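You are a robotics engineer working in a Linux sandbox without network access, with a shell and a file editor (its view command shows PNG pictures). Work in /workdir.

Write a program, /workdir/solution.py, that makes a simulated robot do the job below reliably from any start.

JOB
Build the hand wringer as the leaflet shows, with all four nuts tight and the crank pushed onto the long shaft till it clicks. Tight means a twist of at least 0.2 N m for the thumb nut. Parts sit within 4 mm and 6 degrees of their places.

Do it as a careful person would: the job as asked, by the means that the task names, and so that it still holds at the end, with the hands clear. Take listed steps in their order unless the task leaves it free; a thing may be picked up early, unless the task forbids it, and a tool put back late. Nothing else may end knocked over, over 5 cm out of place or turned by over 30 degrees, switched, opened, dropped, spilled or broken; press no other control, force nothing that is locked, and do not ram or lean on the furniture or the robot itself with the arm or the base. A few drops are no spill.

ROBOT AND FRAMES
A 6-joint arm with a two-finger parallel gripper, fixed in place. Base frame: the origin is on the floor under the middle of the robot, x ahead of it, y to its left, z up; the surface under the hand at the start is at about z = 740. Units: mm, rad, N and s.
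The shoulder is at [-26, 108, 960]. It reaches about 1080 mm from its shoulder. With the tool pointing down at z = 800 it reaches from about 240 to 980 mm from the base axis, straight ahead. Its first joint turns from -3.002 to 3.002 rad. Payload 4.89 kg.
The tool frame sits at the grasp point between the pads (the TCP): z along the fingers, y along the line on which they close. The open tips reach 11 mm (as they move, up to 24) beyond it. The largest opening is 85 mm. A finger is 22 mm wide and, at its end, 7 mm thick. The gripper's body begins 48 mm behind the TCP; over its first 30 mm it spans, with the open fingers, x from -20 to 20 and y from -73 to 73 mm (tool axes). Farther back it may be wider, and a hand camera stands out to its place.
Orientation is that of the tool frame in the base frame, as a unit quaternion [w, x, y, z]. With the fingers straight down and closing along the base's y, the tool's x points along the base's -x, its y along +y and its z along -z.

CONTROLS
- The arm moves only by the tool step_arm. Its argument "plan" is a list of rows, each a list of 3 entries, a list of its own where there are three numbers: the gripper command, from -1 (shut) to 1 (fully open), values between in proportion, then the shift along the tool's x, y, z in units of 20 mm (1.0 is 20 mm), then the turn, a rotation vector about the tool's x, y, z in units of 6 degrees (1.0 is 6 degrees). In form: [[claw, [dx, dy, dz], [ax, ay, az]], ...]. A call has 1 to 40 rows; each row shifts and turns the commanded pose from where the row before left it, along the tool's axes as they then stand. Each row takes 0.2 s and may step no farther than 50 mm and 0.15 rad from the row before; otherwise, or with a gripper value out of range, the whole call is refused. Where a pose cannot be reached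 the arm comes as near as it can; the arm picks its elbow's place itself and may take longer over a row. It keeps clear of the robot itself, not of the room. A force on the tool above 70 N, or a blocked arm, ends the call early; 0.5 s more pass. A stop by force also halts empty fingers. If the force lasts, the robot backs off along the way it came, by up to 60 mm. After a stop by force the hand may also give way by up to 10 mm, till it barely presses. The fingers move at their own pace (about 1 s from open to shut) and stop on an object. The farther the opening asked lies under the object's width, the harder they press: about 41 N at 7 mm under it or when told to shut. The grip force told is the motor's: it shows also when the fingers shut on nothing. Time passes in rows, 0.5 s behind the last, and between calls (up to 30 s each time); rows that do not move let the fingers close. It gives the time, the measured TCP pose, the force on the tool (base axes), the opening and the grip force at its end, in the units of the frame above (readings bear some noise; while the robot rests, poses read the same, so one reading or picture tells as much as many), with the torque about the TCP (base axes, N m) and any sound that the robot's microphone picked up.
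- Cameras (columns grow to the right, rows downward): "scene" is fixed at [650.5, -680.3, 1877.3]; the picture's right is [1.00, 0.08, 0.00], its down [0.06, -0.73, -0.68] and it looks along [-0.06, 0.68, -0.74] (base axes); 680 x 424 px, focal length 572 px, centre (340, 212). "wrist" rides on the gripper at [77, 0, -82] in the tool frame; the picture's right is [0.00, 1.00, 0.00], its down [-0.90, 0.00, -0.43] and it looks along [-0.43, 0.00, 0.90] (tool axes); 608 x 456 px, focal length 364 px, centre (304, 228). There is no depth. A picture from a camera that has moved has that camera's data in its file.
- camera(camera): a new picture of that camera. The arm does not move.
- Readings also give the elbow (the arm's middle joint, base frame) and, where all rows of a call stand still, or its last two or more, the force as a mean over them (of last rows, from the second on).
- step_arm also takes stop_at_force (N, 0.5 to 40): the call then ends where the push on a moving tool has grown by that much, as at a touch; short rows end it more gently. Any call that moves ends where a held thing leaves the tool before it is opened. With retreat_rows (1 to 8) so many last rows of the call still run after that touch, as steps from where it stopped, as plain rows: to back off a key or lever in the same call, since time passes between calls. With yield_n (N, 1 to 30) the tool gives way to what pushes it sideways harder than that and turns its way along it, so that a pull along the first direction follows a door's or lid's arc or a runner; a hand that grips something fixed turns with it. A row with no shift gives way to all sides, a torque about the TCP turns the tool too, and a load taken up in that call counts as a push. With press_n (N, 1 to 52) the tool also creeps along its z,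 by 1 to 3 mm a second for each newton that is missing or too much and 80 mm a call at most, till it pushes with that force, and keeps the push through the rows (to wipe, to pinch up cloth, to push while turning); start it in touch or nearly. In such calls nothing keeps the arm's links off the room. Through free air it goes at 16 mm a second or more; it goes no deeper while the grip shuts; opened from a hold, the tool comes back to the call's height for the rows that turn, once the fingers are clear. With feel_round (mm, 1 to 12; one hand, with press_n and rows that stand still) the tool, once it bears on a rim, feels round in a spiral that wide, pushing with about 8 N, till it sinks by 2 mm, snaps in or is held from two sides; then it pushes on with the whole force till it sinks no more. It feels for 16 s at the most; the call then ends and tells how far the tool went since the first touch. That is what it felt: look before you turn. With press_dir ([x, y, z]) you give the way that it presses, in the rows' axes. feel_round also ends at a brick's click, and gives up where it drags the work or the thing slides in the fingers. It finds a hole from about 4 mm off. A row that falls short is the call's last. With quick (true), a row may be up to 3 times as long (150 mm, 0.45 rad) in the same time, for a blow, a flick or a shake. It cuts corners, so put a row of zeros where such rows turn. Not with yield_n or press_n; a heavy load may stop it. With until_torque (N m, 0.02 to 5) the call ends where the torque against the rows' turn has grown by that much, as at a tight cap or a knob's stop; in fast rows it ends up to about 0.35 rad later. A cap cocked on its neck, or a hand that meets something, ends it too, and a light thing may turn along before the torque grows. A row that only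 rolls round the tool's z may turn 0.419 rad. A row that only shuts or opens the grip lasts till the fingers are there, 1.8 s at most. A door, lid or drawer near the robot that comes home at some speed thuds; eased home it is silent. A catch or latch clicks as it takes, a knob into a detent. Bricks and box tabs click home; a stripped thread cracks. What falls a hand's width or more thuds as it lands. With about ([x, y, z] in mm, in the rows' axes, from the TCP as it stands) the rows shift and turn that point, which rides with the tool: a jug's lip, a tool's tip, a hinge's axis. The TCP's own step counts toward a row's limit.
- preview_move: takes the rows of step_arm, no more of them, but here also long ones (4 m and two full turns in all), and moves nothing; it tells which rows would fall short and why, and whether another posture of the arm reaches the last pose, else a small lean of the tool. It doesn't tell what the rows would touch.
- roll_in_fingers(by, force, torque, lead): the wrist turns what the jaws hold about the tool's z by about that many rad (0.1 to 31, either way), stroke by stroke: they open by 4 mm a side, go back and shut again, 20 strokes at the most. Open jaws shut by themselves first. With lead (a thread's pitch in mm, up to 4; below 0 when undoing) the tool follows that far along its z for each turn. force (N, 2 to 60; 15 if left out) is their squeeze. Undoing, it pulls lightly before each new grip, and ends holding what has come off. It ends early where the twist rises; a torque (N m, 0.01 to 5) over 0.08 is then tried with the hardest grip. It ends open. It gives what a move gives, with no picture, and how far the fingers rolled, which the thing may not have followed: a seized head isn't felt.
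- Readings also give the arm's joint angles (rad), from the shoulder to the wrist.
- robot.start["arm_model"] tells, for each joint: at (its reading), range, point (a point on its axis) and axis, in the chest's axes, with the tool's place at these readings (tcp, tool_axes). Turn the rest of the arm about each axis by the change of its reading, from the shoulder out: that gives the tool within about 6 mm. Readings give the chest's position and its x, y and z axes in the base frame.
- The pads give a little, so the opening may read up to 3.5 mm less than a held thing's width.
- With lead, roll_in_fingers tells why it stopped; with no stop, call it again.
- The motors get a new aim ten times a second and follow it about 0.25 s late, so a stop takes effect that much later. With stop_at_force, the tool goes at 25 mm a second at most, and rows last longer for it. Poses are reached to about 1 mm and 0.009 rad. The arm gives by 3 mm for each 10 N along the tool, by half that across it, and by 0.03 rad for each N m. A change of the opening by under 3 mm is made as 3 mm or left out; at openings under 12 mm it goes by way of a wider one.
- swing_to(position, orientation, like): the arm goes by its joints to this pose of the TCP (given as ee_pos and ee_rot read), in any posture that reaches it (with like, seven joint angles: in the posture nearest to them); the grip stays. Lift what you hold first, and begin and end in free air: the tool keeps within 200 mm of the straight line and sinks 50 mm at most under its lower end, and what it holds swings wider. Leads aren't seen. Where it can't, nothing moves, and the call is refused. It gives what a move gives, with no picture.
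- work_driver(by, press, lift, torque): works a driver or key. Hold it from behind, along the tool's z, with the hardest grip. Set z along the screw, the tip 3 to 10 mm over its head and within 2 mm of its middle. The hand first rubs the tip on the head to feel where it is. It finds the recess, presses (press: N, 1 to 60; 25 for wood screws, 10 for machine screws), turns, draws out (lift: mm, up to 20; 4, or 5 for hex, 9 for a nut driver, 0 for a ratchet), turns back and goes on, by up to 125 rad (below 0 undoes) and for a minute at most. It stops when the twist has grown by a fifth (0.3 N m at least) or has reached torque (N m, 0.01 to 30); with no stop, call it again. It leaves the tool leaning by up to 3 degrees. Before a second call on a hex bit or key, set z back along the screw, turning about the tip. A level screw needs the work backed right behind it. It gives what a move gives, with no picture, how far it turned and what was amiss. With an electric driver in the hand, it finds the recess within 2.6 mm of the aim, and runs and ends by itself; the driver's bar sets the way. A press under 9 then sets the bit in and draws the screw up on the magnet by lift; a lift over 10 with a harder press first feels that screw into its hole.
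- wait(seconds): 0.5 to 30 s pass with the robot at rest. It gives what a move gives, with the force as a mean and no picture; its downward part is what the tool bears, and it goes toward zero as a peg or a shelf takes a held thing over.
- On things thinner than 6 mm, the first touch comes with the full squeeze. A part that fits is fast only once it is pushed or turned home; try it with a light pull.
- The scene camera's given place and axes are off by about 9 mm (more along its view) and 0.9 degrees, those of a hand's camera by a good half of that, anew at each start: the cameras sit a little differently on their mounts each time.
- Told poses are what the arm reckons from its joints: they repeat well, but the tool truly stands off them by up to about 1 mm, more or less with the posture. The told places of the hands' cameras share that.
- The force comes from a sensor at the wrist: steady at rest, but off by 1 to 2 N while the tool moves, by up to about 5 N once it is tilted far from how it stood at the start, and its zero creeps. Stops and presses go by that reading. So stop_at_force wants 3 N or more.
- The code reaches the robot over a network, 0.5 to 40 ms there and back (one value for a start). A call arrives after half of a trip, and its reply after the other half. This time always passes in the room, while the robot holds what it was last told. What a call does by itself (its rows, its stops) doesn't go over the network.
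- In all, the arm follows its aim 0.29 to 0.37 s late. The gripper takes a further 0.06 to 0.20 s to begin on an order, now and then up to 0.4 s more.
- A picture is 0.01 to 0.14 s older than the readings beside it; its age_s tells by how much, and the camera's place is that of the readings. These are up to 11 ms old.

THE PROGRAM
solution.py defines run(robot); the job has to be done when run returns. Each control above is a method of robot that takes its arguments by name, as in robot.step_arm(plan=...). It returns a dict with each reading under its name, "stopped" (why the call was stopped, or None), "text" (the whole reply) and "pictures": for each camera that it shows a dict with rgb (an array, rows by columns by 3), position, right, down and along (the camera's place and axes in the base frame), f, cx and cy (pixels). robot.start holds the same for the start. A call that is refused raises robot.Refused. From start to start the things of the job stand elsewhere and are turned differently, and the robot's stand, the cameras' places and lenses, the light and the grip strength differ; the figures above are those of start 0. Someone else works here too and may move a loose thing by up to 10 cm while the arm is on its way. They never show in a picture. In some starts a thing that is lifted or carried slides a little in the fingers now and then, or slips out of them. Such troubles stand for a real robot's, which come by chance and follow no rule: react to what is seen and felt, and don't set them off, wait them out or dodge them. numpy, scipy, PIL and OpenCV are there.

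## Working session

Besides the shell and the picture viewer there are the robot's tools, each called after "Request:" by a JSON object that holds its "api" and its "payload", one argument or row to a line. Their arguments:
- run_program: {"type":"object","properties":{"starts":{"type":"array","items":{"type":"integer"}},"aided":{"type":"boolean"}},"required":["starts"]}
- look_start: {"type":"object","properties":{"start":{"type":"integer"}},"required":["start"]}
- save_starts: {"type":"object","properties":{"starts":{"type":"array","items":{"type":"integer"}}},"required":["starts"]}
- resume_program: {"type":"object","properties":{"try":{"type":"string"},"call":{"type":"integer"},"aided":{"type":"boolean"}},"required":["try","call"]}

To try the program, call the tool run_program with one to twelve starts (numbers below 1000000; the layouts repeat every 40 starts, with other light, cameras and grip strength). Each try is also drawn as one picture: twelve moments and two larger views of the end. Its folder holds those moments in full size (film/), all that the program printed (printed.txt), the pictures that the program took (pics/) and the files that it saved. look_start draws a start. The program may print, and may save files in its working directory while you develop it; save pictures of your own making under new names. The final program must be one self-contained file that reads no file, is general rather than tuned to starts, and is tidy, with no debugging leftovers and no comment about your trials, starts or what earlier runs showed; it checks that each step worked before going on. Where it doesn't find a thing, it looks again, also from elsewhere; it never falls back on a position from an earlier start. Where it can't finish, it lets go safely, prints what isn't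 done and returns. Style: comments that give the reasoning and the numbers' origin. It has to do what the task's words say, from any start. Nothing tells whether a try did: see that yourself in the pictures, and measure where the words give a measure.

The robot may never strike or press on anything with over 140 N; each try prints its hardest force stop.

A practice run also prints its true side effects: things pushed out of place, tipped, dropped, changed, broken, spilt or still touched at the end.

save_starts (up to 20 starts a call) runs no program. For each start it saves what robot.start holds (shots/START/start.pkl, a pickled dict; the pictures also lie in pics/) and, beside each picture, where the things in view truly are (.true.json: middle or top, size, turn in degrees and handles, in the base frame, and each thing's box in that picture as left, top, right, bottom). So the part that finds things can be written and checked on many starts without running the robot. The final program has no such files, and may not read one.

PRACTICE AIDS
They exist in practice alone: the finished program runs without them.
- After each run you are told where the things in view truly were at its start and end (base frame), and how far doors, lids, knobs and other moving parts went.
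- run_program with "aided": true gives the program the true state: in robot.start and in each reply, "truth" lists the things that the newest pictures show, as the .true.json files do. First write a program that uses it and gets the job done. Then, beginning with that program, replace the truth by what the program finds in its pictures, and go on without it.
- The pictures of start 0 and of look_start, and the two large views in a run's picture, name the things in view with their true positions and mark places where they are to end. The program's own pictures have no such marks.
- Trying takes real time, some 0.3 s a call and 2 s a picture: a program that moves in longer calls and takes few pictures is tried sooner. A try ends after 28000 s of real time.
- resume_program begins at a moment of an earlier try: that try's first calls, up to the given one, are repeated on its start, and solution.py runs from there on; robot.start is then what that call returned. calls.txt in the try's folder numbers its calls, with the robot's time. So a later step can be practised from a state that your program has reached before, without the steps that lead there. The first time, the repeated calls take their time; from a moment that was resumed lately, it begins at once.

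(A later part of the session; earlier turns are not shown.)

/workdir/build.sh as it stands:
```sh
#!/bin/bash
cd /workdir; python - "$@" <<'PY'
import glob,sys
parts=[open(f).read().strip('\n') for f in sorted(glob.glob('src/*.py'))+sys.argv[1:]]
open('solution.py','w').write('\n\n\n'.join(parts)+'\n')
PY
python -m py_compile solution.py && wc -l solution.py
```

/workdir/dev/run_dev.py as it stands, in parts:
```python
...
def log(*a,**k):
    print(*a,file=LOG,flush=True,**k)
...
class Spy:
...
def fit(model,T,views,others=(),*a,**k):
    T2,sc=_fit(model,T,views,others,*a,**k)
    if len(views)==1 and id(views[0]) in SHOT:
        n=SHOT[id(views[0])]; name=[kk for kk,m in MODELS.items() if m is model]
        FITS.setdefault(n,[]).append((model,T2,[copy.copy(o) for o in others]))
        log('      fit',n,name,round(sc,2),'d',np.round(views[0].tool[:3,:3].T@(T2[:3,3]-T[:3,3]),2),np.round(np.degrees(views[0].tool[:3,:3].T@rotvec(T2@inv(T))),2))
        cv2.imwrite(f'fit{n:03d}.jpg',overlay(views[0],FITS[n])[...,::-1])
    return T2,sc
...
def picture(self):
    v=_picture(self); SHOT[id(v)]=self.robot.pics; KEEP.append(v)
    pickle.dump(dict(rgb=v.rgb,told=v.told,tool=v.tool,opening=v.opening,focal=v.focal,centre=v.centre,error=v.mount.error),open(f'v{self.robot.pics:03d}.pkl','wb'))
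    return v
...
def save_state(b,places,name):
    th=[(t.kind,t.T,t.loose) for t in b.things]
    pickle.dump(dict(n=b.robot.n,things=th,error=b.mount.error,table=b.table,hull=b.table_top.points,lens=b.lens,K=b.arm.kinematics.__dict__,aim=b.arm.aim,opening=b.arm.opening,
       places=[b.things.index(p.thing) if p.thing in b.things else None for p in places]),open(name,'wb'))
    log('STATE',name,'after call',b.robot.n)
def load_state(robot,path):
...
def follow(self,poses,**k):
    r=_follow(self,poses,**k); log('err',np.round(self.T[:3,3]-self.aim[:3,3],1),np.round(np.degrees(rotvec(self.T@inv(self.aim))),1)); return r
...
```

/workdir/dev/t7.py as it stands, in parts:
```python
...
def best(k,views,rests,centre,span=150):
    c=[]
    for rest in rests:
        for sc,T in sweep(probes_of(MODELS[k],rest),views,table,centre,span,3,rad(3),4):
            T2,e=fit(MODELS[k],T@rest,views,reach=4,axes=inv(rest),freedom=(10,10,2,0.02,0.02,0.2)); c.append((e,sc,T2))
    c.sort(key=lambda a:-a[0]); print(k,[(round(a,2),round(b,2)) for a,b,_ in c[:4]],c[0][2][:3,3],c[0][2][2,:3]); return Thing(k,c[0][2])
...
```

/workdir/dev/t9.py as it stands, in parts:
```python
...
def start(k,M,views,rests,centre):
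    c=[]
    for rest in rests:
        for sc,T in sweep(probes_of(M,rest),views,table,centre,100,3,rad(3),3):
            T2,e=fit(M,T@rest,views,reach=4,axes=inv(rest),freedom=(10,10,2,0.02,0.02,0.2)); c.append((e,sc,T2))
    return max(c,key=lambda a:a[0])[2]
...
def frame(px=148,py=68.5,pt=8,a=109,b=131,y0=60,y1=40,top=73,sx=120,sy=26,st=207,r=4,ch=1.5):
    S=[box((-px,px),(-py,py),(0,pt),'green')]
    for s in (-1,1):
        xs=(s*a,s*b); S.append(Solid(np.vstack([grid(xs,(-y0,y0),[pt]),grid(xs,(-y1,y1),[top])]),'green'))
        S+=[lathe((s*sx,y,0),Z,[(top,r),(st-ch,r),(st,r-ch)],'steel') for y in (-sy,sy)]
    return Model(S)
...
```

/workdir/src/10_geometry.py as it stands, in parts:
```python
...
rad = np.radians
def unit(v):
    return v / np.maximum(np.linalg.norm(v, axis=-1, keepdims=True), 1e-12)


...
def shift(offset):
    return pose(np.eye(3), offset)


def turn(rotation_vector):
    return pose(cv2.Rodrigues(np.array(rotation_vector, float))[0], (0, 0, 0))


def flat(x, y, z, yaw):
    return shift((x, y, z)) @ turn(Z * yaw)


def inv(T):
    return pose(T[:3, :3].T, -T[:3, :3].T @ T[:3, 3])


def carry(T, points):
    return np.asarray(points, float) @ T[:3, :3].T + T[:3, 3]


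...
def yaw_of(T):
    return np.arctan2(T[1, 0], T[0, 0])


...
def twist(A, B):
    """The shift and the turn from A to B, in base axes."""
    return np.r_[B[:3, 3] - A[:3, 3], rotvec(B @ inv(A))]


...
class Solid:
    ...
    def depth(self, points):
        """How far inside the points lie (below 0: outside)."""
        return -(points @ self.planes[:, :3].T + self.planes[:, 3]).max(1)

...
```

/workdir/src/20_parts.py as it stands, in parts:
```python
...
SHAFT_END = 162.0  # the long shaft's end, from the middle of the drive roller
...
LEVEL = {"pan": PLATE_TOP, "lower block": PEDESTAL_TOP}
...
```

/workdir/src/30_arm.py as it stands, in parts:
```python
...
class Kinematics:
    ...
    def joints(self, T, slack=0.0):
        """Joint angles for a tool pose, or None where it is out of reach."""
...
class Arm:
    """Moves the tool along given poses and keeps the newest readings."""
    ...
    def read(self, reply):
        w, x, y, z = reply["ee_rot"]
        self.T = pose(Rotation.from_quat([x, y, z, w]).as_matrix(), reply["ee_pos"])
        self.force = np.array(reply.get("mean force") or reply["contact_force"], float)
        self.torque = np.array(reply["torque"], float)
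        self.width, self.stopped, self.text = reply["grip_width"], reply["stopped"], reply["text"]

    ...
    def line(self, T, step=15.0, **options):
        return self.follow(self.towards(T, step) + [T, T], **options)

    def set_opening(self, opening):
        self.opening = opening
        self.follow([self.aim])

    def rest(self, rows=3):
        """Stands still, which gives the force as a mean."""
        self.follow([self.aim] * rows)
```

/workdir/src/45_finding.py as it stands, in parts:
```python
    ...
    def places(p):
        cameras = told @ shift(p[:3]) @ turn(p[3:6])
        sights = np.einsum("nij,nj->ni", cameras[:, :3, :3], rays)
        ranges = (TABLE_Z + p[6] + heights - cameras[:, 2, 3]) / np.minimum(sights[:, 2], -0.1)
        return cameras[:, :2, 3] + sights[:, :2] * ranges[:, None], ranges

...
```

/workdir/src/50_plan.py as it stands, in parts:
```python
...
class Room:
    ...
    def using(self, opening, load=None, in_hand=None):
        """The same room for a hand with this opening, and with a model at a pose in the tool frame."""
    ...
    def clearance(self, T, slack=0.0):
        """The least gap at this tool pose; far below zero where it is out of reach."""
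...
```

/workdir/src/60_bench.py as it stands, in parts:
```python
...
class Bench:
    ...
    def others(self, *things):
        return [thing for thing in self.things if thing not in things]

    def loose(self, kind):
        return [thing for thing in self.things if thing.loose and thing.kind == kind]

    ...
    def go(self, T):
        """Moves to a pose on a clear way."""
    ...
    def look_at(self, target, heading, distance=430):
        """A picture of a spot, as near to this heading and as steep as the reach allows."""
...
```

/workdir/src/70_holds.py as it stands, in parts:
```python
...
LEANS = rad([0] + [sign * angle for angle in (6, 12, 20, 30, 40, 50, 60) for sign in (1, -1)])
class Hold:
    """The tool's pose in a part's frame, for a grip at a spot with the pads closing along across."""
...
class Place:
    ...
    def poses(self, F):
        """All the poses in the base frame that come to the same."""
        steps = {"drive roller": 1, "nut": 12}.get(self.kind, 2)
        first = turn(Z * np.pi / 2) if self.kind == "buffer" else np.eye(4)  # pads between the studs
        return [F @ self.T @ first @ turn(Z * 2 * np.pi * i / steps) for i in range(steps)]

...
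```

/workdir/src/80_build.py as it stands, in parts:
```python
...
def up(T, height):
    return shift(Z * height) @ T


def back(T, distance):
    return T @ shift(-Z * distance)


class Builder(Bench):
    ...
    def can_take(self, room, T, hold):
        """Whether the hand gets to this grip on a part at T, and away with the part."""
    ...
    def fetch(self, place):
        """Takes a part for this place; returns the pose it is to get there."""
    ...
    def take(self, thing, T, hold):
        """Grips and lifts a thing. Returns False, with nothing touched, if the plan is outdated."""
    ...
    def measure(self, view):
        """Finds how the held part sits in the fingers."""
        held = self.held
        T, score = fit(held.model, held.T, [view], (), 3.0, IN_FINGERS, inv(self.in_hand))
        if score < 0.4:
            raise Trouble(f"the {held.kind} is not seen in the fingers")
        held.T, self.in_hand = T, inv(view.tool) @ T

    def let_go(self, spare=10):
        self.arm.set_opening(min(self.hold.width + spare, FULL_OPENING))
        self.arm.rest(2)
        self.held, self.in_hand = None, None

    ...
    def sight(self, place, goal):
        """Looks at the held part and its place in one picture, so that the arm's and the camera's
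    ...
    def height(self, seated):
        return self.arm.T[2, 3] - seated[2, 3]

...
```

```bash
cd /workdir && cat > dev/exp3.py <<'EOF'
def curve(b,axis_point,steps=14,step=2.0):
    arm=b.arm; arm.set_opening(0); arm.rest(); M0=arm.torque.copy(); F0=arm.force.copy(); T0=arm.aim; A0=arm.T; out=[]
    for k in range(1,steps+1):
        arm.line(flat(*axis_point,-rad(step*k))@shift(-axis_point)@T0)
        M=arm.torque-M0+np.cross(arm.T[:3,3]-axis_point,arm.force-F0)/1000
        out.append((round(np.degrees(twist(A0,arm.T)[5]),1),round(M[2],2)))
        if M[2]>0.55: break
    log('CURVE',[(float(a),float(c)) for a,c in out]); arm.set_opening(36)
def run(robot):
    robot=Spy(robot); b,places=load_state(robot,'/workdir/runs/014_start4/state12.pkl'); arm=b.arm; robot.n=262
    arm.aim=arm.T; arm.opening=36; arm.doubt=np.diag(Arm.NOISE**2)
    nut=min(b.loose('nut'),key=lambda t:t.T[0,3]); nut.T=places[13].poses(b.frame.T)[0]; nut.loose=False
    curve(b,nut.T[:3,3]+Z*10)
    arm.line(up(arm.aim,45))
    p=places[12]; log('=====',p.name); goal=b.fetch(p); thing=b.held
    seated=b.sight(p,goal)
    arm.line(up(seated,p.above),step=10)
    arm.line(up(seated,24),step=5,stop_at_force=8)
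    arm.line(up(seated,2),step=0.5,stop_at_force=4)
    h=b.height(seated); log('touch at',h, b.hold.lean)
    spot=(arm.T@b.in_hand)[:3,3]+Z*12
    thing.T=goal; thing.loose=False; b.let_go()
    out=unit((spot-arm.kinematics.base)*(1,1,0))
    leaned=shift(spot)@turn(np.cross(-Z,out)*rad(8))@shift(-spot)@up(arm.aim,2)
    arm.line(leaned,step=2)
    for i in range(4):
        o=robot.roll_in_fingers(by=31,lead=1.25,torque=0.35); arm.read(o)
        log('height',b.height(seated))
        if o['stopped']: break
    arm.aim=arm.T; arm.opening=arm.width; arm.doubt=np.diag(Arm.NOISE**2)
    curve(b,goal[:3,3]+Z*10)
    arm.line(up(arm.T,45)); b.picture()
EOF
./build.sh dev/run_dev.py dev/exp3.py
```

```text
1771 solution.py
```

Request:
{"api": "resume_program", "payload": {
  "try": "015_start4",
  "call": 16
}}

```text
start 4: the program ran to its end; ended at 139 s after 53 calls; force stops 0; side effects: none; picture: runs/016_start4/film.png
truly, at the start (base frame, mm): lower bearing block middle [581.0, -76.0, 749.0], turned 47.0 degrees; middle bearing block middle [632.0, -22.0, 762.0], turned -44.0 degrees; upper bearing block middle [482.0, -163.0, 754.0], turned -38.0 degrees; rubber buffer middle [673.0, -619.0, 750.0], turned -59.0 degrees; lower bearing block middle [619.0, -165.0, 749.0], turned 45.0 degrees; middle bearing block middle [553.0, -186.0, 762.0], turned -88.0 degrees; upper bearing block middle [323.0, -337.0, 754.0], turned -34.0 degrees; rubber buffer middle [497.0, -316.0, 750.0], turned 146.0 degrees; drive roller middle [882.0, -61.0, 768.0], turned -135.0 degrees; pressure roller middle [950.0, -13.0, 768.0], turned -135.0 degrees; top bar middle [809.0, -112.0, 746.0], turned -45.0 degrees; drip pan middle [495.0, -658.0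, 753.0], turned -94.0 degrees; thumb nut middle [628.0, -497.0, 748.0], turned 5.0 degrees; thumb nut middle [497.0, -428.0, 748.0], turned 15.0 degrees; thumb nut middle [398.0, -279.0, 748.0], turned 180.0 degrees; thumb nut middle [251.0, -651.0, 748.0], turned 162.0 degrees
truly, at the end (base frame, mm): lower bearing block middle [581.0, -76.0, 749.0], turned 47.0 degrees; middle bearing block middle [632.0, -22.0, 762.0], turned -44.0 degrees; upper bearing block middle [482.0, -163.0, 754.0], turned -38.0 degrees; rubber buffer middle [673.0, -619.0, 750.0], turned -59.0 degrees; lower bearing block middle [619.0, -165.0, 749.0], turned 45.0 degrees; middle bearing block middle [553.0, -186.0, 762.0], turned -88.0 degrees; upper bearing block middle [323.0, -337.0, 754.0], turned -34.0 degrees; rubber buffer middle [497.0, -316.0, 750.0], turned 146.0 degrees; drive roller middle [882.0, -61.0, 768.0], turned -135.0 degrees; pressure roller middle [950.0, -13.0, 768.0], turned -135.0 degrees; top bar middle [809.0, -112.0, 746.0], turned -45.0 degrees; drip pan middle [495.0, -658.0, 753.0], turned -94.0 degrees; thumb nut middle [764.0, -241.0, 942.0], turned 13.0 degrees; thumb nut middle [497.0, -428.0, 748.0], turned 15.0 degrees; thumb nut middle [398.0, -279.0, 748.0], turned 180.0 degrees; thumb nut middle [251.0, -651.0, 748.0], turned 162.0 degrees
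```

```bash
cd /workdir/runs && head -5 015_start4/calls.txt; tail -5 015_start4/calls.txt; ls -d 01*
```

```text
1 4.9 s step_arm
2 5.0 s camera
3 8.2 s step_arm
4 8.3 s camera
5 11.9 s step_arm
260 668.1 s roll_in_fingers
261 732.8 s roll_in_fingers
262 780.8 s roll_in_fingers
263 782.4 s step_arm
264 782.5 s camera
010_start0
010_start12
010_start13
010_start16
010_start26
010_start29
010_start3
010_start30
010_start34
010_start37
010_start4
010_start6
011_start4
012_start4
013_start4
014_start4
015_start4
016_start4
```

Request:
{"api": "resume_program", "payload": {
  "try": "015_start4",
  "call": 262
}}

```text
start 4: the program ran to its end; ended at 1006 s after 54 calls; force stops 0; side effects: none; picture: runs/017_start4/film.png
truly, at the start (base frame, mm): lower bearing block middle [581.0, -76.0, 749.0], turned 47.0 degrees; middle bearing block middle [632.0, -22.0, 762.0], turned -44.0 degrees; upper bearing block middle [482.0, -163.0, 754.0], turned -38.0 degrees; rubber buffer middle [673.0, -619.0, 750.0], turned -59.0 degrees; lower bearing block middle [619.0, -165.0, 749.0], turned 45.0 degrees; middle bearing block middle [553.0, -186.0, 762.0], turned -88.0 degrees; upper bearing block middle [323.0, -337.0, 754.0], turned -34.0 degrees; rubber buffer middle [497.0, -316.0, 750.0], turned 146.0 degrees; drive roller middle [882.0, -61.0, 768.0], turned -135.0 degrees; pressure roller middle [950.0, -13.0, 768.0], turned -135.0 degrees; top bar middle [809.0, -112.0, 746.0], turned -45.0 degrees; drip pan middle [495.0, -658.0, 753.0], turned -94.0 degrees; thumb nut middle [628.0, -497.0, 748.0], turned 5.0 degrees; thumb nut middle [497.0, -428.0, 748.0], turned 15.0 degrees; thumb nut middle [398.0, -279.0, 748.0], turned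 180.0 degrees; thumb nut middle [251.0, -651.0, 748.0], turned 162.0 degrees
truly, at the end (base frame, mm): lower bearing block middle [747.0, -223.0, 824.0], turned 45.0 degrees; middle bearing block middle [577.0, -393.0, 855.0], turned -135.0 degrees; upper bearing block middle [576.0, -394.0, 892.0], turned 45.0 degrees; lower bearing block middle [577.0, -393.0, 824.0], turned 44.0 degrees; middle bearing block middle [747.0, -223.0, 855.0], turned -135.0 degrees; upper bearing block middle [747.0, -223.0, 891.0], turned 45.0 degrees; rubber buffer middle [747.0, -224.0, 905.0], turned 156.0 degrees; drive roller middle [652.0, -318.0, 832.0], turned -45.0 degrees; pressure roller middle [663.0, -307.0, 876.0], turned -45.0 degrees; top bar middle [660.0, -308.0, 921.0], turned 45.0 degrees; drip pan middle [661.0, -307.0, 761.0], turned 45.0 degrees; thumb nut middle [764.0, -241.0, 938.0], turned 79.0 degrees; thumb nut middle [497.0, -428.0, 748.0], turned 15.0 degrees; thumb nut middle [398.0, -279.0, 748.0], turned 180.0 degrees; thumb nut middle [558.0, -374.0, 934.0], turned -65.0 degrees; wringer crank middle [376.0, -492.0, 751.0], turned -166.0 degrees
```

```bash
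cd /workdir/runs && grep -E "CURVE|touch|height|roll|=====" 017_start4/log.txt | cut -c1-420; echo; grep -E "touch|height|roll" 016_start4/log.txt | cut -c1-250
```

```text
CURVE [(-1.8, 0.09), (-4.1, 0.09), (-6.0, 0.08), (-7.9, 0.05), (-9.9, 0.08), (-12.0, 0.06), (-14.0, 0.06), (-15.9, 0.03), (-18.1, 0.04), (-20.2, 0.05), (-22.1, 0.02), (-24.3, 0.01), (-26.1, 0.0), (-28.1, 0.04)]
===== back left nut
touch at 7.075002309985734 0.0
#296 t907 roll 0 {'by': 31, 'lead': 1.25, 'torque': 0.35} [ 762.7 -240.   964.3] F [-0.6 -0.1 -0.3] M [-0.07 -0.16  0.  ] w 38.4 0.1 fingers rolled: 13.509 | strokes: 7
height 9.275002309985666
#297 t982 roll 0 {'by': 31, 'lead': 1.25, 'torque': 0.35} [ 762.9 -239.3  963.9] F [-1.2 -0.  -0. ] M [-0.04 -0.18  0.01] w 37.2 0.1 fingers rolled: 7.697 | strokes: 9 | stopped: the twist at the wrist rose to the torque asked for
height 8.875002309985689
CURVE [(-1.8, -0.01), (-4.0, 0.02), (-6.1, -0.01), (-8.1, 0.0), (-10.0, 0.05), (-12.0, 0.03), (-14.0, 0.02), (-16.1, 0.03), (-18.1, 0.04), (-20.0, 0.03), (-22.0, 0.02), (-23.9, 0.04), (-26.1, 0.02), (-28.2, 0.04)]

touch at 12.789971178122755 0.0
#296 t116 roll 0 {'by': 31, 'lead': 1.25, 'torque': 0.35} [ 759.4 -239.5  974.3] F [ 0.1 -0.6  0.7] M [ 0.05  0.02 -0.02] w 0.0 34.7 fingers rolled: 0.332 | strokes: 1 | stopped: the grip shut on nothing
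height 18.289971178122755
```

```bash
cd /workdir && cat > dev/exp4.py <<'EOF'
PITCH=1.25
def stroke_for(b,place):
    room=b.room(place.thing).using(36); seat=b.frame.T@place.T; step=rad(5); best=(0,)
    for lean in LEANS[:7]:
        hold=Hold(Z*11,Y,24.0,lean,spare=12)
        free=[all(room.clearance(up(seat@turn(-Z*yaw)@hold.T,h))>1.5 for h in (0,30)) for yaw in np.arange(72)*step]
        for first in range(72):
            n=next((i for i in range(58) if not free[(first+i)%72]),58)-1
            if n>best[0]: best=(n,seat@turn(-Z*first*step),hold)
        if best[0]*step>rad(90): break
    return best[0]*step,best[1],best[2]
def turn_nut(b,place,angle,piece,grip):
    arm=b.arm; span,start,hold=stroke_for(b,place); log('span',round(np.degrees(span)),'lean',round(np.degrees(hold.lean)))
    def tool(yaw,turned): return up(start@turn(-Z*yaw)@hold.T,max(7-PITCH*turned/2/np.pi,-1))
    arm.opening=hold.opening; b.go(up(tool(0,place.turned),25)); arm.line(tool(0,place.turned),step=4,stop_at_force=8)
    out=[]; tight=False
    while angle>0.01 and not tight:
        arm.set_opening(grip); yaw=0
        while yaw<span-0.01 and angle>0.01:
            d=min(piece,angle,span-yaw); n=int(d/(0.13 if piece>1 else 0.05))+1
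            ok=arm.follow([tool(yaw+d*t,place.turned+d*t) for t in np.linspace(0,1,n+1)[1:]],until_torque=0.45)
            yaw+=d; place.turned+=d; angle-=d; m=arm.torque[2]; arm.rest()
            out.append(f'{place.turned/2/np.pi:.2f}:{m:.2f}/{arm.torque[2]:.2f}{"" if ok else "!"}(Fz{arm.force[2]:.0f})')
            if arm.torque[2]>0.4 or not ok: tight=True; break
        arm.set_opening(hold.opening); arm.rest(1)
        if angle>0.01 and not tight: arm.follow([tool(y,place.turned) for y in np.linspace(yaw,0,int(yaw/0.13)+2)[1:]]+[tool(0,place.turned)]*2)
    log('CURVE',place.name,' '.join(out)); arm.line(up(arm.aim,30)); return tight
def run(robot):
    robot=Spy(robot); b,places=load_state(robot,'/workdir/runs/014_start4/state12.pkl'); arm=b.arm
    for p in places[12:]:
        log('=====',p.name); goal=b.fetch(p); thing=b.held
        seated=b.sight(p,goal)
        arm.line(up(seated,p.above),step=10)
        arm.line(up(seated,24),step=5,stop_at_force=8)
        arm.line(up(seated,4),step=1,stop_at_force=4)
        log('touch at',b.height(seated), b.hold.lean)
        thing.T=goal; thing.loose=False; p.thing=thing; p.turned=0; b.let_go(); arm.line(up(arm.aim,25))
        turn_nut(b,p,5*2*np.pi,9,21)
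    save_state(b,places,'state16.pkl')
    left=places[12:]
    for r in range(8):
        left=[p for p in left if not turn_nut(b,p,np.pi,rad(30),0)]
    save_state(b,places,'state17.pkl')
    b.look_at(carry(b.frame.T,(0,0,100)),yaw_of(b.frame.T)+np.pi/2,330)
EOF
./build.sh dev/run_dev.py dev/exp4.py
```

```text
1783 solution.py
```

Request:
{"api": "resume_program", "payload": {
  "try": "014_start4",
  "call": 246
}}

```text
start 4: the program ran to its end; ended at 1785 s after 447 calls; force stops 0; side effects: none; picture: runs/018_start4/film.png
truly, at the start (base frame, mm): lower bearing block middle [581.0, -76.0, 749.0], turned 47.0 degrees; middle bearing block middle [632.0, -22.0, 762.0], turned -44.0 degrees; upper bearing block middle [482.0, -163.0, 754.0], turned -38.0 degrees; rubber buffer middle [673.0, -619.0, 750.0], turned -59.0 degrees; lower bearing block middle [619.0, -165.0, 749.0], turned 45.0 degrees; middle bearing block middle [553.0, -186.0, 762.0], turned -88.0 degrees; upper bearing block middle [323.0, -337.0, 754.0], turned -34.0 degrees; rubber buffer middle [497.0, -316.0, 750.0], turned 146.0 degrees; drive roller middle [882.0, -61.0, 768.0], turned -135.0 degrees; pressure roller middle [950.0, -13.0, 768.0], turned -135.0 degrees; top bar middle [809.0, -112.0, 746.0], turned -45.0 degrees; drip pan middle [495.0, -658.0, 753.0], turned -94.0 degrees; thumb nut middle [628.0, -497.0, 748.0], turned 5.0 degrees; thumb nut middle [497.0, -428.0, 748.0], turned 15.0 degrees; thumb nut middle [398.0, -279.0, 748.0], turned 180.0 degrees; thumb nut middle [251.0, -651.0, 748.0], turned 162.0 degrees
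truly, at the end (base frame, mm): lower bearing block middle [747.0, -223.0, 824.0], turned 45.0 degrees; middle bearing block middle [576.0, -393.0, 855.0], turned -135.0 degrees; upper bearing block middle [575.0, -393.0, 892.0], turned 45.0 degrees; lower bearing block middle [577.0, -393.0, 824.0], turned 44.0 degrees; middle bearing block middle [747.0, -223.0, 855.0], turned -135.0 degrees; upper bearing block middle [746.0, -222.0, 891.0], turned 45.0 degrees; rubber buffer middle [745.0, -221.0, 905.0], turned 156.0 degrees; drive roller middle [652.0, -318.0, 832.0], turned -45.0 degrees; pressure roller middle [662.0, -306.0, 876.0], turned -45.0 degrees; top bar middle [661.0, -307.0, 921.0], turned 45.0 degrees; drip pan middle [661.0, -307.0, 761.0], turned 45.0 degrees; thumb nut middle [558.0, -374.0, 935.0], turned 115.0 degrees; thumb nut middle [728.0, -204.0, 934.0], turned 154.0 degrees; thumb nut middle [595.0, -411.0, 935.0], turned -48.0 degrees; thumb nut middle [764.0, -241.0, 934.0], turned 42.0 degrees; wringer crank middle [376.0, -492.0, 751.0], turned -166.0 degrees
```

```bash
cd /workdir/runs && grep -E "CURVE|touch|span|heard|STATE|=====" 018_start4/log.txt | cut -c1-330
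```

```text
===== back left nut
touch at 11.79962462915978 0.0
span 285 lean 0
CURVE back left nut 0.79:0.03/-0.01(Fz-0) 1.58:0.00/0.00(Fz-1) 2.38:0.01/-0.01(Fz-1) 3.17:-0.01/0.00(Fz-2) 3.96:0.01/-0.04(Fz-1) 4.75:0.03/0.01(Fz-0) 5.00:0.04/0.03(Fz-0)
===== front right nut
touch at 7.665968783937615 0.0
span 285 lean 0
CURVE front right nut 0.79:-0.02/-0.01(Fz-3) 1.58:0.03/-0.02(Fz-1) 2.38:0.02/0.00(Fz-1) 3.17:0.01/0.02(Fz-1) 3.96:0.02/-0.02(Fz0) 4.75:-0.02/0.02(Fz-1) 5.00:0.05/0.04(Fz-0)
===== back right nut
touch at 7.8767389664404845 0.0
span 285 lean 0
CURVE back right nut 0.79:-0.03/-0.03(Fz-0) 1.58:-0.02/-0.02(Fz-1) 2.38:0.05/0.04(Fz-0) 3.17:0.04/0.02(Fz-0) 3.96:0.03/0.02(Fz-0) 4.75:-0.01/0.00(Fz-0) 5.00:0.01/-0.02(Fz-0)
===== front left nut
touch at 7.394202359272299 0.0
span 285 lean 0
CURVE front left nut 0.79:0.01/0.00(Fz-3) 1.58:0.01/-0.01(Fz0) 2.38:0.02/0.01(Fz0) 3.17:0.02/0.02(Fz0) 3.96:0.01/0.00(Fz-0) 4.75:0.03/0.04(Fz-0) 5.00:0.05/0.03(Fz0)
STATE state16.pkl after call 507
span 285 lean 0
CURVE back left nut 5.08:0.04/0.02(Fz-1) 5.17:0.03/0.02(Fz-0) 5.25:0.06/0.04(Fz0) 5.33:0.06/0.03(Fz0) 5.42:0.03/0.02(Fz-0) 5.50:0.02/-0.01(Fz0)
span 285 lean 0
CURVE front right nut 5.08:0.00/-0.01(Fz0) 5.17:0.04/0.01(Fz0) 5.25:0.04/0.04(Fz1) 5.33:0.05/0.04(Fz0) 5.42:0.03/0.04(Fz0) 5.50:0.03/0.03(Fz0)
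span 285 lean 0
CURVE back right nut 5.08:0.03/0.03(Fz0) 5.17:0.01/-0.01(Fz0) 5.25:0.03/-0.02(Fz0) 5.33:-0.01/0.00(Fz0) 5.42:0.00/0.01(Fz-0) 5.50:0.05/0.04(Fz0)
span 285 lean 0
CURVE front left nut 5.08:0.03/0.02(Fz3) 5.17:0.04/0.02(Fz2) 5.25:0.02/0.01(Fz1) 5.33:0.02/0.01(Fz2) 5.42:0.01/0.01(Fz0) 5.50:0.02/0.00(Fz0)
span 285 lean 0
CURVE back left nut 5.58:0.02/-0.04(Fz-0) 5.67:0.02/0.00(Fz0) 5.75:0.01/-0.01(Fz0) 5.83:-0.03/-0.07(Fz0) 5.92:0.00/0.01(Fz-0) 6.00:-0.01/0.00(Fz-0)
span 285 lean 0
CURVE front right nut 5.58:0.02/0.01(Fz2) 5.67:0.28/0.13(Fz2) 5.75:-0.11/-0.01!(Fz1)
span 285 lean 0
CURVE back right nut 5.58:0.21/0.09(Fz1) 5.67:-0.16/-0.06!(Fz1)
span 285 lean 0
CURVE front left nut 5.58:0.02/0.01(Fz1) 5.67:0.02/0.02(Fz0) 5.75:0.01/0.00(Fz0) 5.83:-0.03/-0.03(Fz0) 5.92:0.03/0.01(Fz0) 6.00:0.04/0.02(Fz-0)
span 285 lean 0
CURVE back left nut 6.08:0.05/0.01(Fz0) 6.17:0.09/0.04(Fz1) 6.25:0.09/0.01(Fz0) 6.33:0.12/0.07(Fz-0) 6.42:0.25/0.09(Fz0) 6.50:0.32/0.12(Fz0)
span 285 lean 0
CURVE front left nut 6.08:0.03/0.02(Fz0) 6.17:0.04/0.03(Fz0) 6.25:0.03/0.03(Fz0) 6.33:0.00/0.00(Fz0) 6.42:0.03/0.00(Fz0) 6.50:0.06/0.03(Fz0)
span 285 lean 0
CURVE back left nut 6.58:-0.07/0.12!(Fz0)
span 285 lean 0
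CURVE front left nut 6.58:0.16/0.04(Fz0) 6.67:-0.20/-0.04!(Fz1)
STATE state17.pkl after call 691
```

```bash
cd /workdir && python - <<'EOF'
s=open('dev/exp4.py').read()
s=s[:s.index('def turn_nut')]+'''
def run(robot):
    robot=Spy(robot); b,places=load_state(robot,'/workdir/runs/018_start4/state17.pkl'); arm=b.arm
    for k,p in enumerate(places[12:]):
        span,start,hold=stroke_for(b,p); tool=lambda yaw: start@turn(-Z*(yaw+1))@hold.T
        arm.opening=hold.opening; b.go(up(tool(0),25)); arm.line(tool(0),step=4,stop_at_force=8)
        arm.set_opening(0); arm.rest(); A=arm.T; out=[]
        if k<2:
            for i in range(1,9):
                arm.follow([tool(rad(2*i))]); out.append(f'{-np.degrees(twist(A,arm.T)[5]):.1f}:{arm.torque[2]:.2f}')
                if arm.torque[2]>0.45: break
            for i in range(3):
                arm.rest(1); out.append(f'rest {-np.degrees(twist(A,arm.T)[5]):.1f}:{arm.torque[2]:.2f}')
        else:
            for lim in (0.25,0.35,0.45):
                y0=-twist(tool(0),arm.aim)[5]
                ok=arm.follow([tool(y0+0.02*i) for i in range(1,30)],until_torque=lim); out.append(f'{lim} {ok} {-np.degrees(twist(A,arm.T)[5]):.1f}:{arm.torque[2]:.2f}')
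        log('CURVE',p.name,out); arm.set_opening(hold.opening); arm.rest(1); arm.line(up(arm.aim,30))
    b.look_at(carry(b.frame.T,(0,0,100)),yaw_of(b.frame.T)+np.pi/2,330)
'''
open('dev/exp5.py','w').write(s)
EOF
./build.sh dev/run_dev.py dev/exp5.py; grep -E "stopped" runs/018_start4/log.txt | grep until | cut -c1-400 | head -3
```

```text
1769 solution.py
#605 t1589 step 11 {'until_torque': 0.45} [ 558.3 -373.8  956.8] F [-0.4 -0.3  0.6] M [ 0.03 -0.13 -0.11] w 24.0 42.6 stopped in row 5: the torque grew by the amount asked; the commanded pose is now the measured one err [ 0.1 -0.   0.8] [-0.1 -0.2 -0. ]
#615 t1612 step 11 {'until_torque': 0.45} [ 595.2 -410.5  955.9] F [-1.3  0.   0.6] M [ 0.   -0.16 -0.16] w 24.0 42.3 stopped in row 11: the torque grew by the amount asked; the commanded pose is now the measured one err [ 0.1 -0.   0. ] [-0.1 -0.1 -0. ]
#677 t1755 step 11 {'until_torque': 0.45} [ 764.7 -239.5  955.4] F [-1.   0.1 -0.2] M [ 0.03 -0.22 -0.07] w 24.5 42.7 stopped in row 11: the torque grew by the amount asked; the commanded pose is now the measured one err [0.2 0.8 0.4] [ 0.2 -0.1 -0. ]
```

Request:
{"api": "resume_program", "payload": {
  "try": "018_start4",
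  "call": 691
}}

```text
start 4: the program ran to its end; ended at 1861 s after 57 calls; force stops 0; side effects: none; picture: runs/019_start4/film.png
truly, at the start (base frame, mm): lower bearing block middle [581.0, -76.0, 749.0], turned 47.0 degrees; middle bearing block middle [632.0, -22.0, 762.0], turned -44.0 degrees; upper bearing block middle [482.0, -163.0, 754.0], turned -38.0 degrees; rubber buffer middle [673.0, -619.0, 750.0], turned -59.0 degrees; lower bearing block middle [619.0, -165.0, 749.0], turned 45.0 degrees; middle bearing block middle [553.0, -186.0, 762.0], turned -88.0 degrees; upper bearing block middle [323.0, -337.0, 754.0], turned -34.0 degrees; rubber buffer middle [497.0, -316.0, 750.0], turned 146.0 degrees; drive roller middle [882.0, -61.0, 768.0], turned -135.0 degrees; pressure roller middle [950.0, -13.0, 768.0], turned -135.0 degrees; top bar middle [809.0, -112.0, 746.0], turned -45.0 degrees; drip pan middle [495.0, -658.0, 753.0], turned -94.0 degrees; thumb nut middle [628.0, -497.0, 748.0], turned 5.0 degrees; thumb nut middle [497.0, -428.0, 748.0], turned 15.0 degrees; thumb nut middle [398.0, -279.0, 748.0], turned 180.0 degrees; thumb nut middle [251.0, -651.0, 748.0], turned 162.0 degrees
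truly, at the end (base frame, mm): lower bearing block middle [747.0, -223.0, 824.0], turned 45.0 degrees; middle bearing block middle [576.0, -393.0, 855.0], turned -135.0 degrees; upper bearing block middle [575.0, -393.0, 892.0], turned 45.0 degrees; lower bearing block middle [577.0, -393.0, 824.0], turned 44.0 degrees; middle bearing block middle [746.0, -223.0, 855.0], turned -135.0 degrees; upper bearing block middle [746.0, -222.0, 891.0], turned 45.0 degrees; rubber buffer middle [745.0, -222.0, 904.0], turned 156.0 degrees; drive roller middle [652.0, -318.0, 832.0], turned -45.0 degrees; pressure roller middle [662.0, -306.0, 876.0], turned -45.0 degrees; top bar middle [661.0, -307.0, 921.0], turned 45.0 degrees; drip pan middle [661.0, -307.0, 761.0], turned 45.0 degrees; thumb nut middle [558.0, -374.0, 935.0], turned 114.0 degrees; thumb nut middle [728.0, -204.0, 934.0], turned 152.0 degrees; thumb nut middle [595.0, -411.0, 935.0], turned -49.0 degrees; thumb nut middle [764.0, -241.0, 934.0], turned 40.0 degrees; wringer crank middle [376.0, -492.0, 751.0], turned -166.0 degrees
```

```bash
cd /workdir/runs && grep -E "CURVE|heard" 019_start4/log.txt | cut -c1-330
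```

```text
CURVE back left nut ['2.0:0.11', '3.8:0.06', '5.8:0.00', '8.2:-0.08', '10.0:-0.03', '11.8:0.16', '13.5:0.20', '15.7:0.26', 'rest 16.0:0.16', 'rest 16.0:0.12', 'rest 16.1:0.10']
CURVE front right nut ['1.4:0.05', '3.5:-0.01', '5.8:-0.05', '7.3:-0.05', '9.3:0.15', '10.9:0.40', '12.6:0.51', 'rest 12.9:0.32', 'rest 13.1:0.30', 'rest 13.1:0.27']
CURVE back right nut ['0.25 False 0.4:-0.05', '0.35 False 0.7:-0.05', '0.45 False 1.1:-0.13']
CURVE front left nut ['0.25 False 0.1:0.05', '0.35 False 0.5:0.05', '0.45 False 0.8:-0.09']
```

```bash
cd /workdir && cat > dev/exp6.py <<'EOF'
def run(robot):
    robot=Spy(robot); b,places=load_state(robot,'/workdir/runs/018_start4/state17.pkl'); arm=b.arm
    thing=b.loose('crank')[0]; F=b.frame.T; ax=F[:3,0]
    log('up axis',thing.T[2,:3])
    s=np.sign(thing.T[2,1]); hold=Hold(X*8,s*Z,21.6,0,-10.8,down=-s*Y,spare=12)
    log('can take',b.can_take(b.room(thing),thing.T,hold))
    b.take(thing,thing.T,hold)
    room=b.room().using(30,thing.model,b.in_hand); bare=b.room().using(30); best=[]
    for a in range(0,360,10):
        goal=F@shift((SHAFT_END,0,LEVEL['drive roller']))@turn(X*rad(a)); tool=goal@inv(b.in_hand)
        c=[bare.clearance(shift(ax*d)@tool) for d in (-22,-10,0)]+[room.clearance(shift(ax*25)@tool)]
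        if c[0]>-100: log(a,np.round(c,1),'tool z',np.round(F[:3,:3].T@tool[:3,2],2),np.round(arm.kinematics.joints(tool),2))
        best.append((min(c[0],c[3]),a,goal))
    _,a,goal=max(best,key=lambda t:t[0]); log('chosen',a)
    tool=goal@inv(b.in_hand)
    b.go(back(shift(ax*25)@tool,25)); v=b.picture(); b.measure(v)
    roller=[t for t in b.things if t.kind=='drive roller'][0]
    fit(roller.model,roller.T,[v],b.others(roller),2,(2,2,2,0,0,0))
    tool=goal@inv(b.in_hand); at=lambda d: shift(ax*d)@tool; depth=lambda: round((arm.T[:3,3]-tool[:3,3])@ax,1)
    arm.line(at(25)); b.picture(); arm.line(at(5),step=5,stop_at_force=6); b.picture()
    save_state(b,places,'state18.pkl'); pickle.dump((tool,b.in_hand),open('tool.pkl','wb'))
    arm.line(at(-30),step=1,stop_at_force=6); log('DEPTH',depth(),F[:3,:3].T@arm.force); b.picture()
    d=depth()
    if d<-4:
        for k in range(1,14):
            arm.line(at(d-1.2*k)); log('DEPTH',depth(),np.round(F[:3,:3].T@arm.force,1))
            if arm.force@ax>48: break
        b.picture(); arm.line(at(depth()))
        b.let_go(); robot.wait(seconds=3); arm.line(back(arm.aim,80)); b.picture(); robot.wait(seconds=5); b.picture()
EOF
./build.sh dev/run_dev.py dev/exp6.py
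```

```text
1768 solution.py
```

Request:
{"api": "resume_program", "payload": {
  "try": "018_start4",
  "call": 691
}}

```text
start 4: the program ran to its end; ended at 1810 s after 15 calls; force stops 0; side effects: wr crank is still touched; picture: runs/020_start4/film.png
truly, at the start (base frame, mm): lower bearing block middle [581.0, -76.0, 749.0], turned 47.0 degrees; middle bearing block middle [632.0, -22.0, 762.0], turned -44.0 degrees; upper bearing block middle [482.0, -163.0, 754.0], turned -38.0 degrees; rubber buffer middle [673.0, -619.0, 750.0], turned -59.0 degrees; lower bearing block middle [619.0, -165.0, 749.0], turned 45.0 degrees; middle bearing block middle [553.0, -186.0, 762.0], turned -88.0 degrees; upper bearing block middle [323.0, -337.0, 754.0], turned -34.0 degrees; rubber buffer middle [497.0, -316.0, 750.0], turned 146.0 degrees; drive roller middle [882.0, -61.0, 768.0], turned -135.0 degrees; pressure roller middle [950.0, -13.0, 768.0], turned -135.0 degrees; top bar middle [809.0, -112.0, 746.0], turned -45.0 degrees; drip pan middle [495.0, -658.0, 753.0], turned -94.0 degrees; thumb nut middle [628.0, -497.0, 748.0], turned 5.0 degrees; thumb nut middle [497.0, -428.0, 748.0], turned 15.0 degrees; thumb nut middle [398.0, -279.0, 748.0], turned 180.0 degrees; thumb nut middle [251.0, -651.0, 748.0], turned 162.0 degrees
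truly, at the end (base frame, mm): lower bearing block middle [747.0, -223.0, 824.0], turned 45.0 degrees; middle bearing block middle [576.0, -393.0, 855.0], turned -135.0 degrees; upper bearing block middle [575.0, -393.0, 892.0], turned 45.0 degrees; lower bearing block middle [577.0, -393.0, 824.0], turned 44.0 degrees; middle bearing block middle [747.0, -223.0, 855.0], turned -135.0 degrees; upper bearing block middle [746.0, -222.0, 891.0], turned 45.0 degrees; rubber buffer middle [745.0, -221.0, 905.0], turned 156.0 degrees; drive roller middle [654.0, -317.0, 832.0], turned -45.0 degrees; pressure roller middle [662.0, -306.0, 876.0], turned -45.0 degrees; top bar middle [661.0, -307.0, 921.0], turned 45.0 degrees; drip pan middle [661.0, -307.0, 761.0], turned 45.0 degrees; thumb nut middle [558.0, -374.0, 935.0], turned 115.0 degrees; thumb nut middle [728.0, -204.0, 934.0], turned 154.0 degrees; thumb nut middle [595.0, -411.0, 935.0], turned -48.0 degrees; thumb nut middle [764.0, -241.0, 934.0], turned 42.0 degrees; wringer crank middle [533.0, -466.0, 809.0], turned -44.0 degrees
```

```bash
cd /workdir/runs && cut -c1-200 020_start4/log.txt
```

```text
up axis [-0.  1.  0.]
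can take True
#692 t1790 step 38  [ 418.2 -518.9  843.4] F [-1.   0.1  0.3] M [-0.01 -0.12  0.02] w 33.2 0.1  err [ 0.8 -0.4 -0.1] [ 0.1 -0.3  0.1]
#693 camera 1
      fit 1 ['crank'] 0.8 d [ 0.4  -0.15 -0.  ] [ 0.  0. -0.]
#694 t1792 step 5  [ 418.1 -518.6  798.8] F [-1.6  0.   0. ] M [-0.03 -0.19 -0.02] w 33.2 0.0  err [ 1.2 -0.6  0. ] [ 0.1 -0.4  0.1]
#695 t1794 step 10 {'stop_at_force': 8} [ 418.2 -518.3  769.2] F [-1.7 -0.   0. ] M [ 0.01 -0.19 -0.01] w 33.2 0.1  err [ 1.4 -0.4  0.3] [ 0.1 -0.4  0.1]
#696 t1796 step 1  [ 418.2 -518.4  769.3] F [-1.7  0.   0.2] M [ 0.03 -0.18  0.  ] w 21.9 37.3  err [ 1.2 -0.3  0.4] [ 0.1 -0.3  0.1]
#697 t1797 step 3  [ 418.2 -518.4  769.3] F [-1.6 -0.   0.4] M [-0.01 -0.2   0.01] w 21.9 37.5  err [ 1.  -0.2  0.4] [ 0.1 -0.3  0.1]
#698 t1799 step 7  [ 417.4 -518.   804. ] F [-1.5  0.1 -1.4] M [-0.03 -0.25 -0.02] w 21.9 37.9  err [ 0.8 -0.2  0.1] [ 0.  -0.   0.2]
40 [-2.5  8.5  8.5 23.9] tool z [-0.   -0.77 -0.64] [-0.9   1.12  0.63  0.87  1.66 -1.65]
50 [-4.4  5.1  8.5 22.6] tool z [-0.   -0.65 -0.76] [-0.9   0.95  0.9   1.15  1.65 -1.66]
60 [-6.4 -0.6 -0.4 10.6] tool z [-0.   -0.5  -0.86] [-0.91  0.82  1.12  1.41  1.63 -1.68]
70 [-8.1 -8.3 -9.5  4.8] tool z [-0.   -0.35 -0.94] [-0.92  0.7   1.32  1.67  1.62 -1.7 ]
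80 [-8.6 -8.5 -8.8  4.3] tool z [-0.   -0.18 -0.98] [-0.92  0.6   1.51  1.93  1.6  -1.71]
90 [-4.  -4.5 -4.8  9.3] tool z [-0.   -0.01 -1.  ] [-0.93  0.53  1.68  2.2   1.57 -1.72]
100 [-8.2 -8.  -8.8  4.5] tool z [-0.    0.17 -0.99] [-0.95  0.48  1.83  2.48  1.54 -1.73]
110 [-8.9 -7.3 -8.4  4.9] tool z [-0.    0.34 -0.94] [-0.96  0.46  1.97  2.77  1.51 -1.74]
120 [-5.3  1.1  1.3 11.3] tool z [-0.    0.5  -0.87] [-0.97  0.47  2.09  3.07  1.48 -1.74]
130 [-2.9  5.5  8.5 23.9] tool z [-0.    0.64 -0.77] [-0.99  0.53  2.18  3.39  1.44 -1.73]
140 [-2.5  8.6  8.6 23.9] tool z [-0.    0.76 -0.65] [-1.    0.63  2.23  3.72  1.4  -1.72]
150 [-2.6  8.6  8.6 23.9] tool z [-0.    0.86 -0.5 ] [-1.02  0.77  2.25  4.04  1.37 -1.69]
160 [-2.5  8.5  8.5 23.9] tool z [-0.    0.94 -0.35] [-1.03  0.91  2.22  4.33  1.34 -1.66]
170 [-21.8 -21.8 -21.8 -21.7] tool z [-0.    0.98 -0.18] [-1.04  1.05  2.15  4.59  1.32 -1.62]
chosen 40
#699 t1804 step 21  [ 548.  -467.6  862.6] F [-0.7  0.4 -0.6] M [ 0.02 -0.05 -0.02] w 21.9 37.3  err [ 0.4 -0.   0.6] [ 0.1  0.2 -0.1]
#700 camera 2
      fit 2 ['crank'] 0.75 d [ 0.52  0.85 -0.23] [-0.28 -0.47 -0.11]
      fit 2 ['drive roller'] 0.67 d [ 0.   -1.97 -0.06] [0. 0. 0.]
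#701 t1806 step 4  [ 534.6 -453.4  845.3] F [-0.7 -0.1 -0.6] M [ 0.03 -0.09 -0.05] w 21.9 37.7  err [-0.   0.2  0. ] [-0.1 -0.2  0.1]
#702 camera 3
#703 t1808 step 6 {'stop_at_force': 6} [ 548.8 -439.9  845.8] F [-0.6 -0.3 -0.4] M [ 0.03 -0.1  -0.05] w 21.9 37.8  err [ 0.  -0.3  0.5] [-0.  -0.3  0.1]
#704 camera 4
STATE state18.pkl after call 704
#705 t1810 step 38 {'stop_at_force': 6} [ 553.6 -435.2  845.3] F [-1.4 -1.  -0.2] M [ 0.03 -0.09 -0.06] w 21.9 37.1 stopped in row 10: F err [ 0.2 -0.2 -0. ] [-0.1 -0.2  0.1]
DEPTH -1.5 [ 1.7  -0.29 -0.2 ]
#706 camera 5
```

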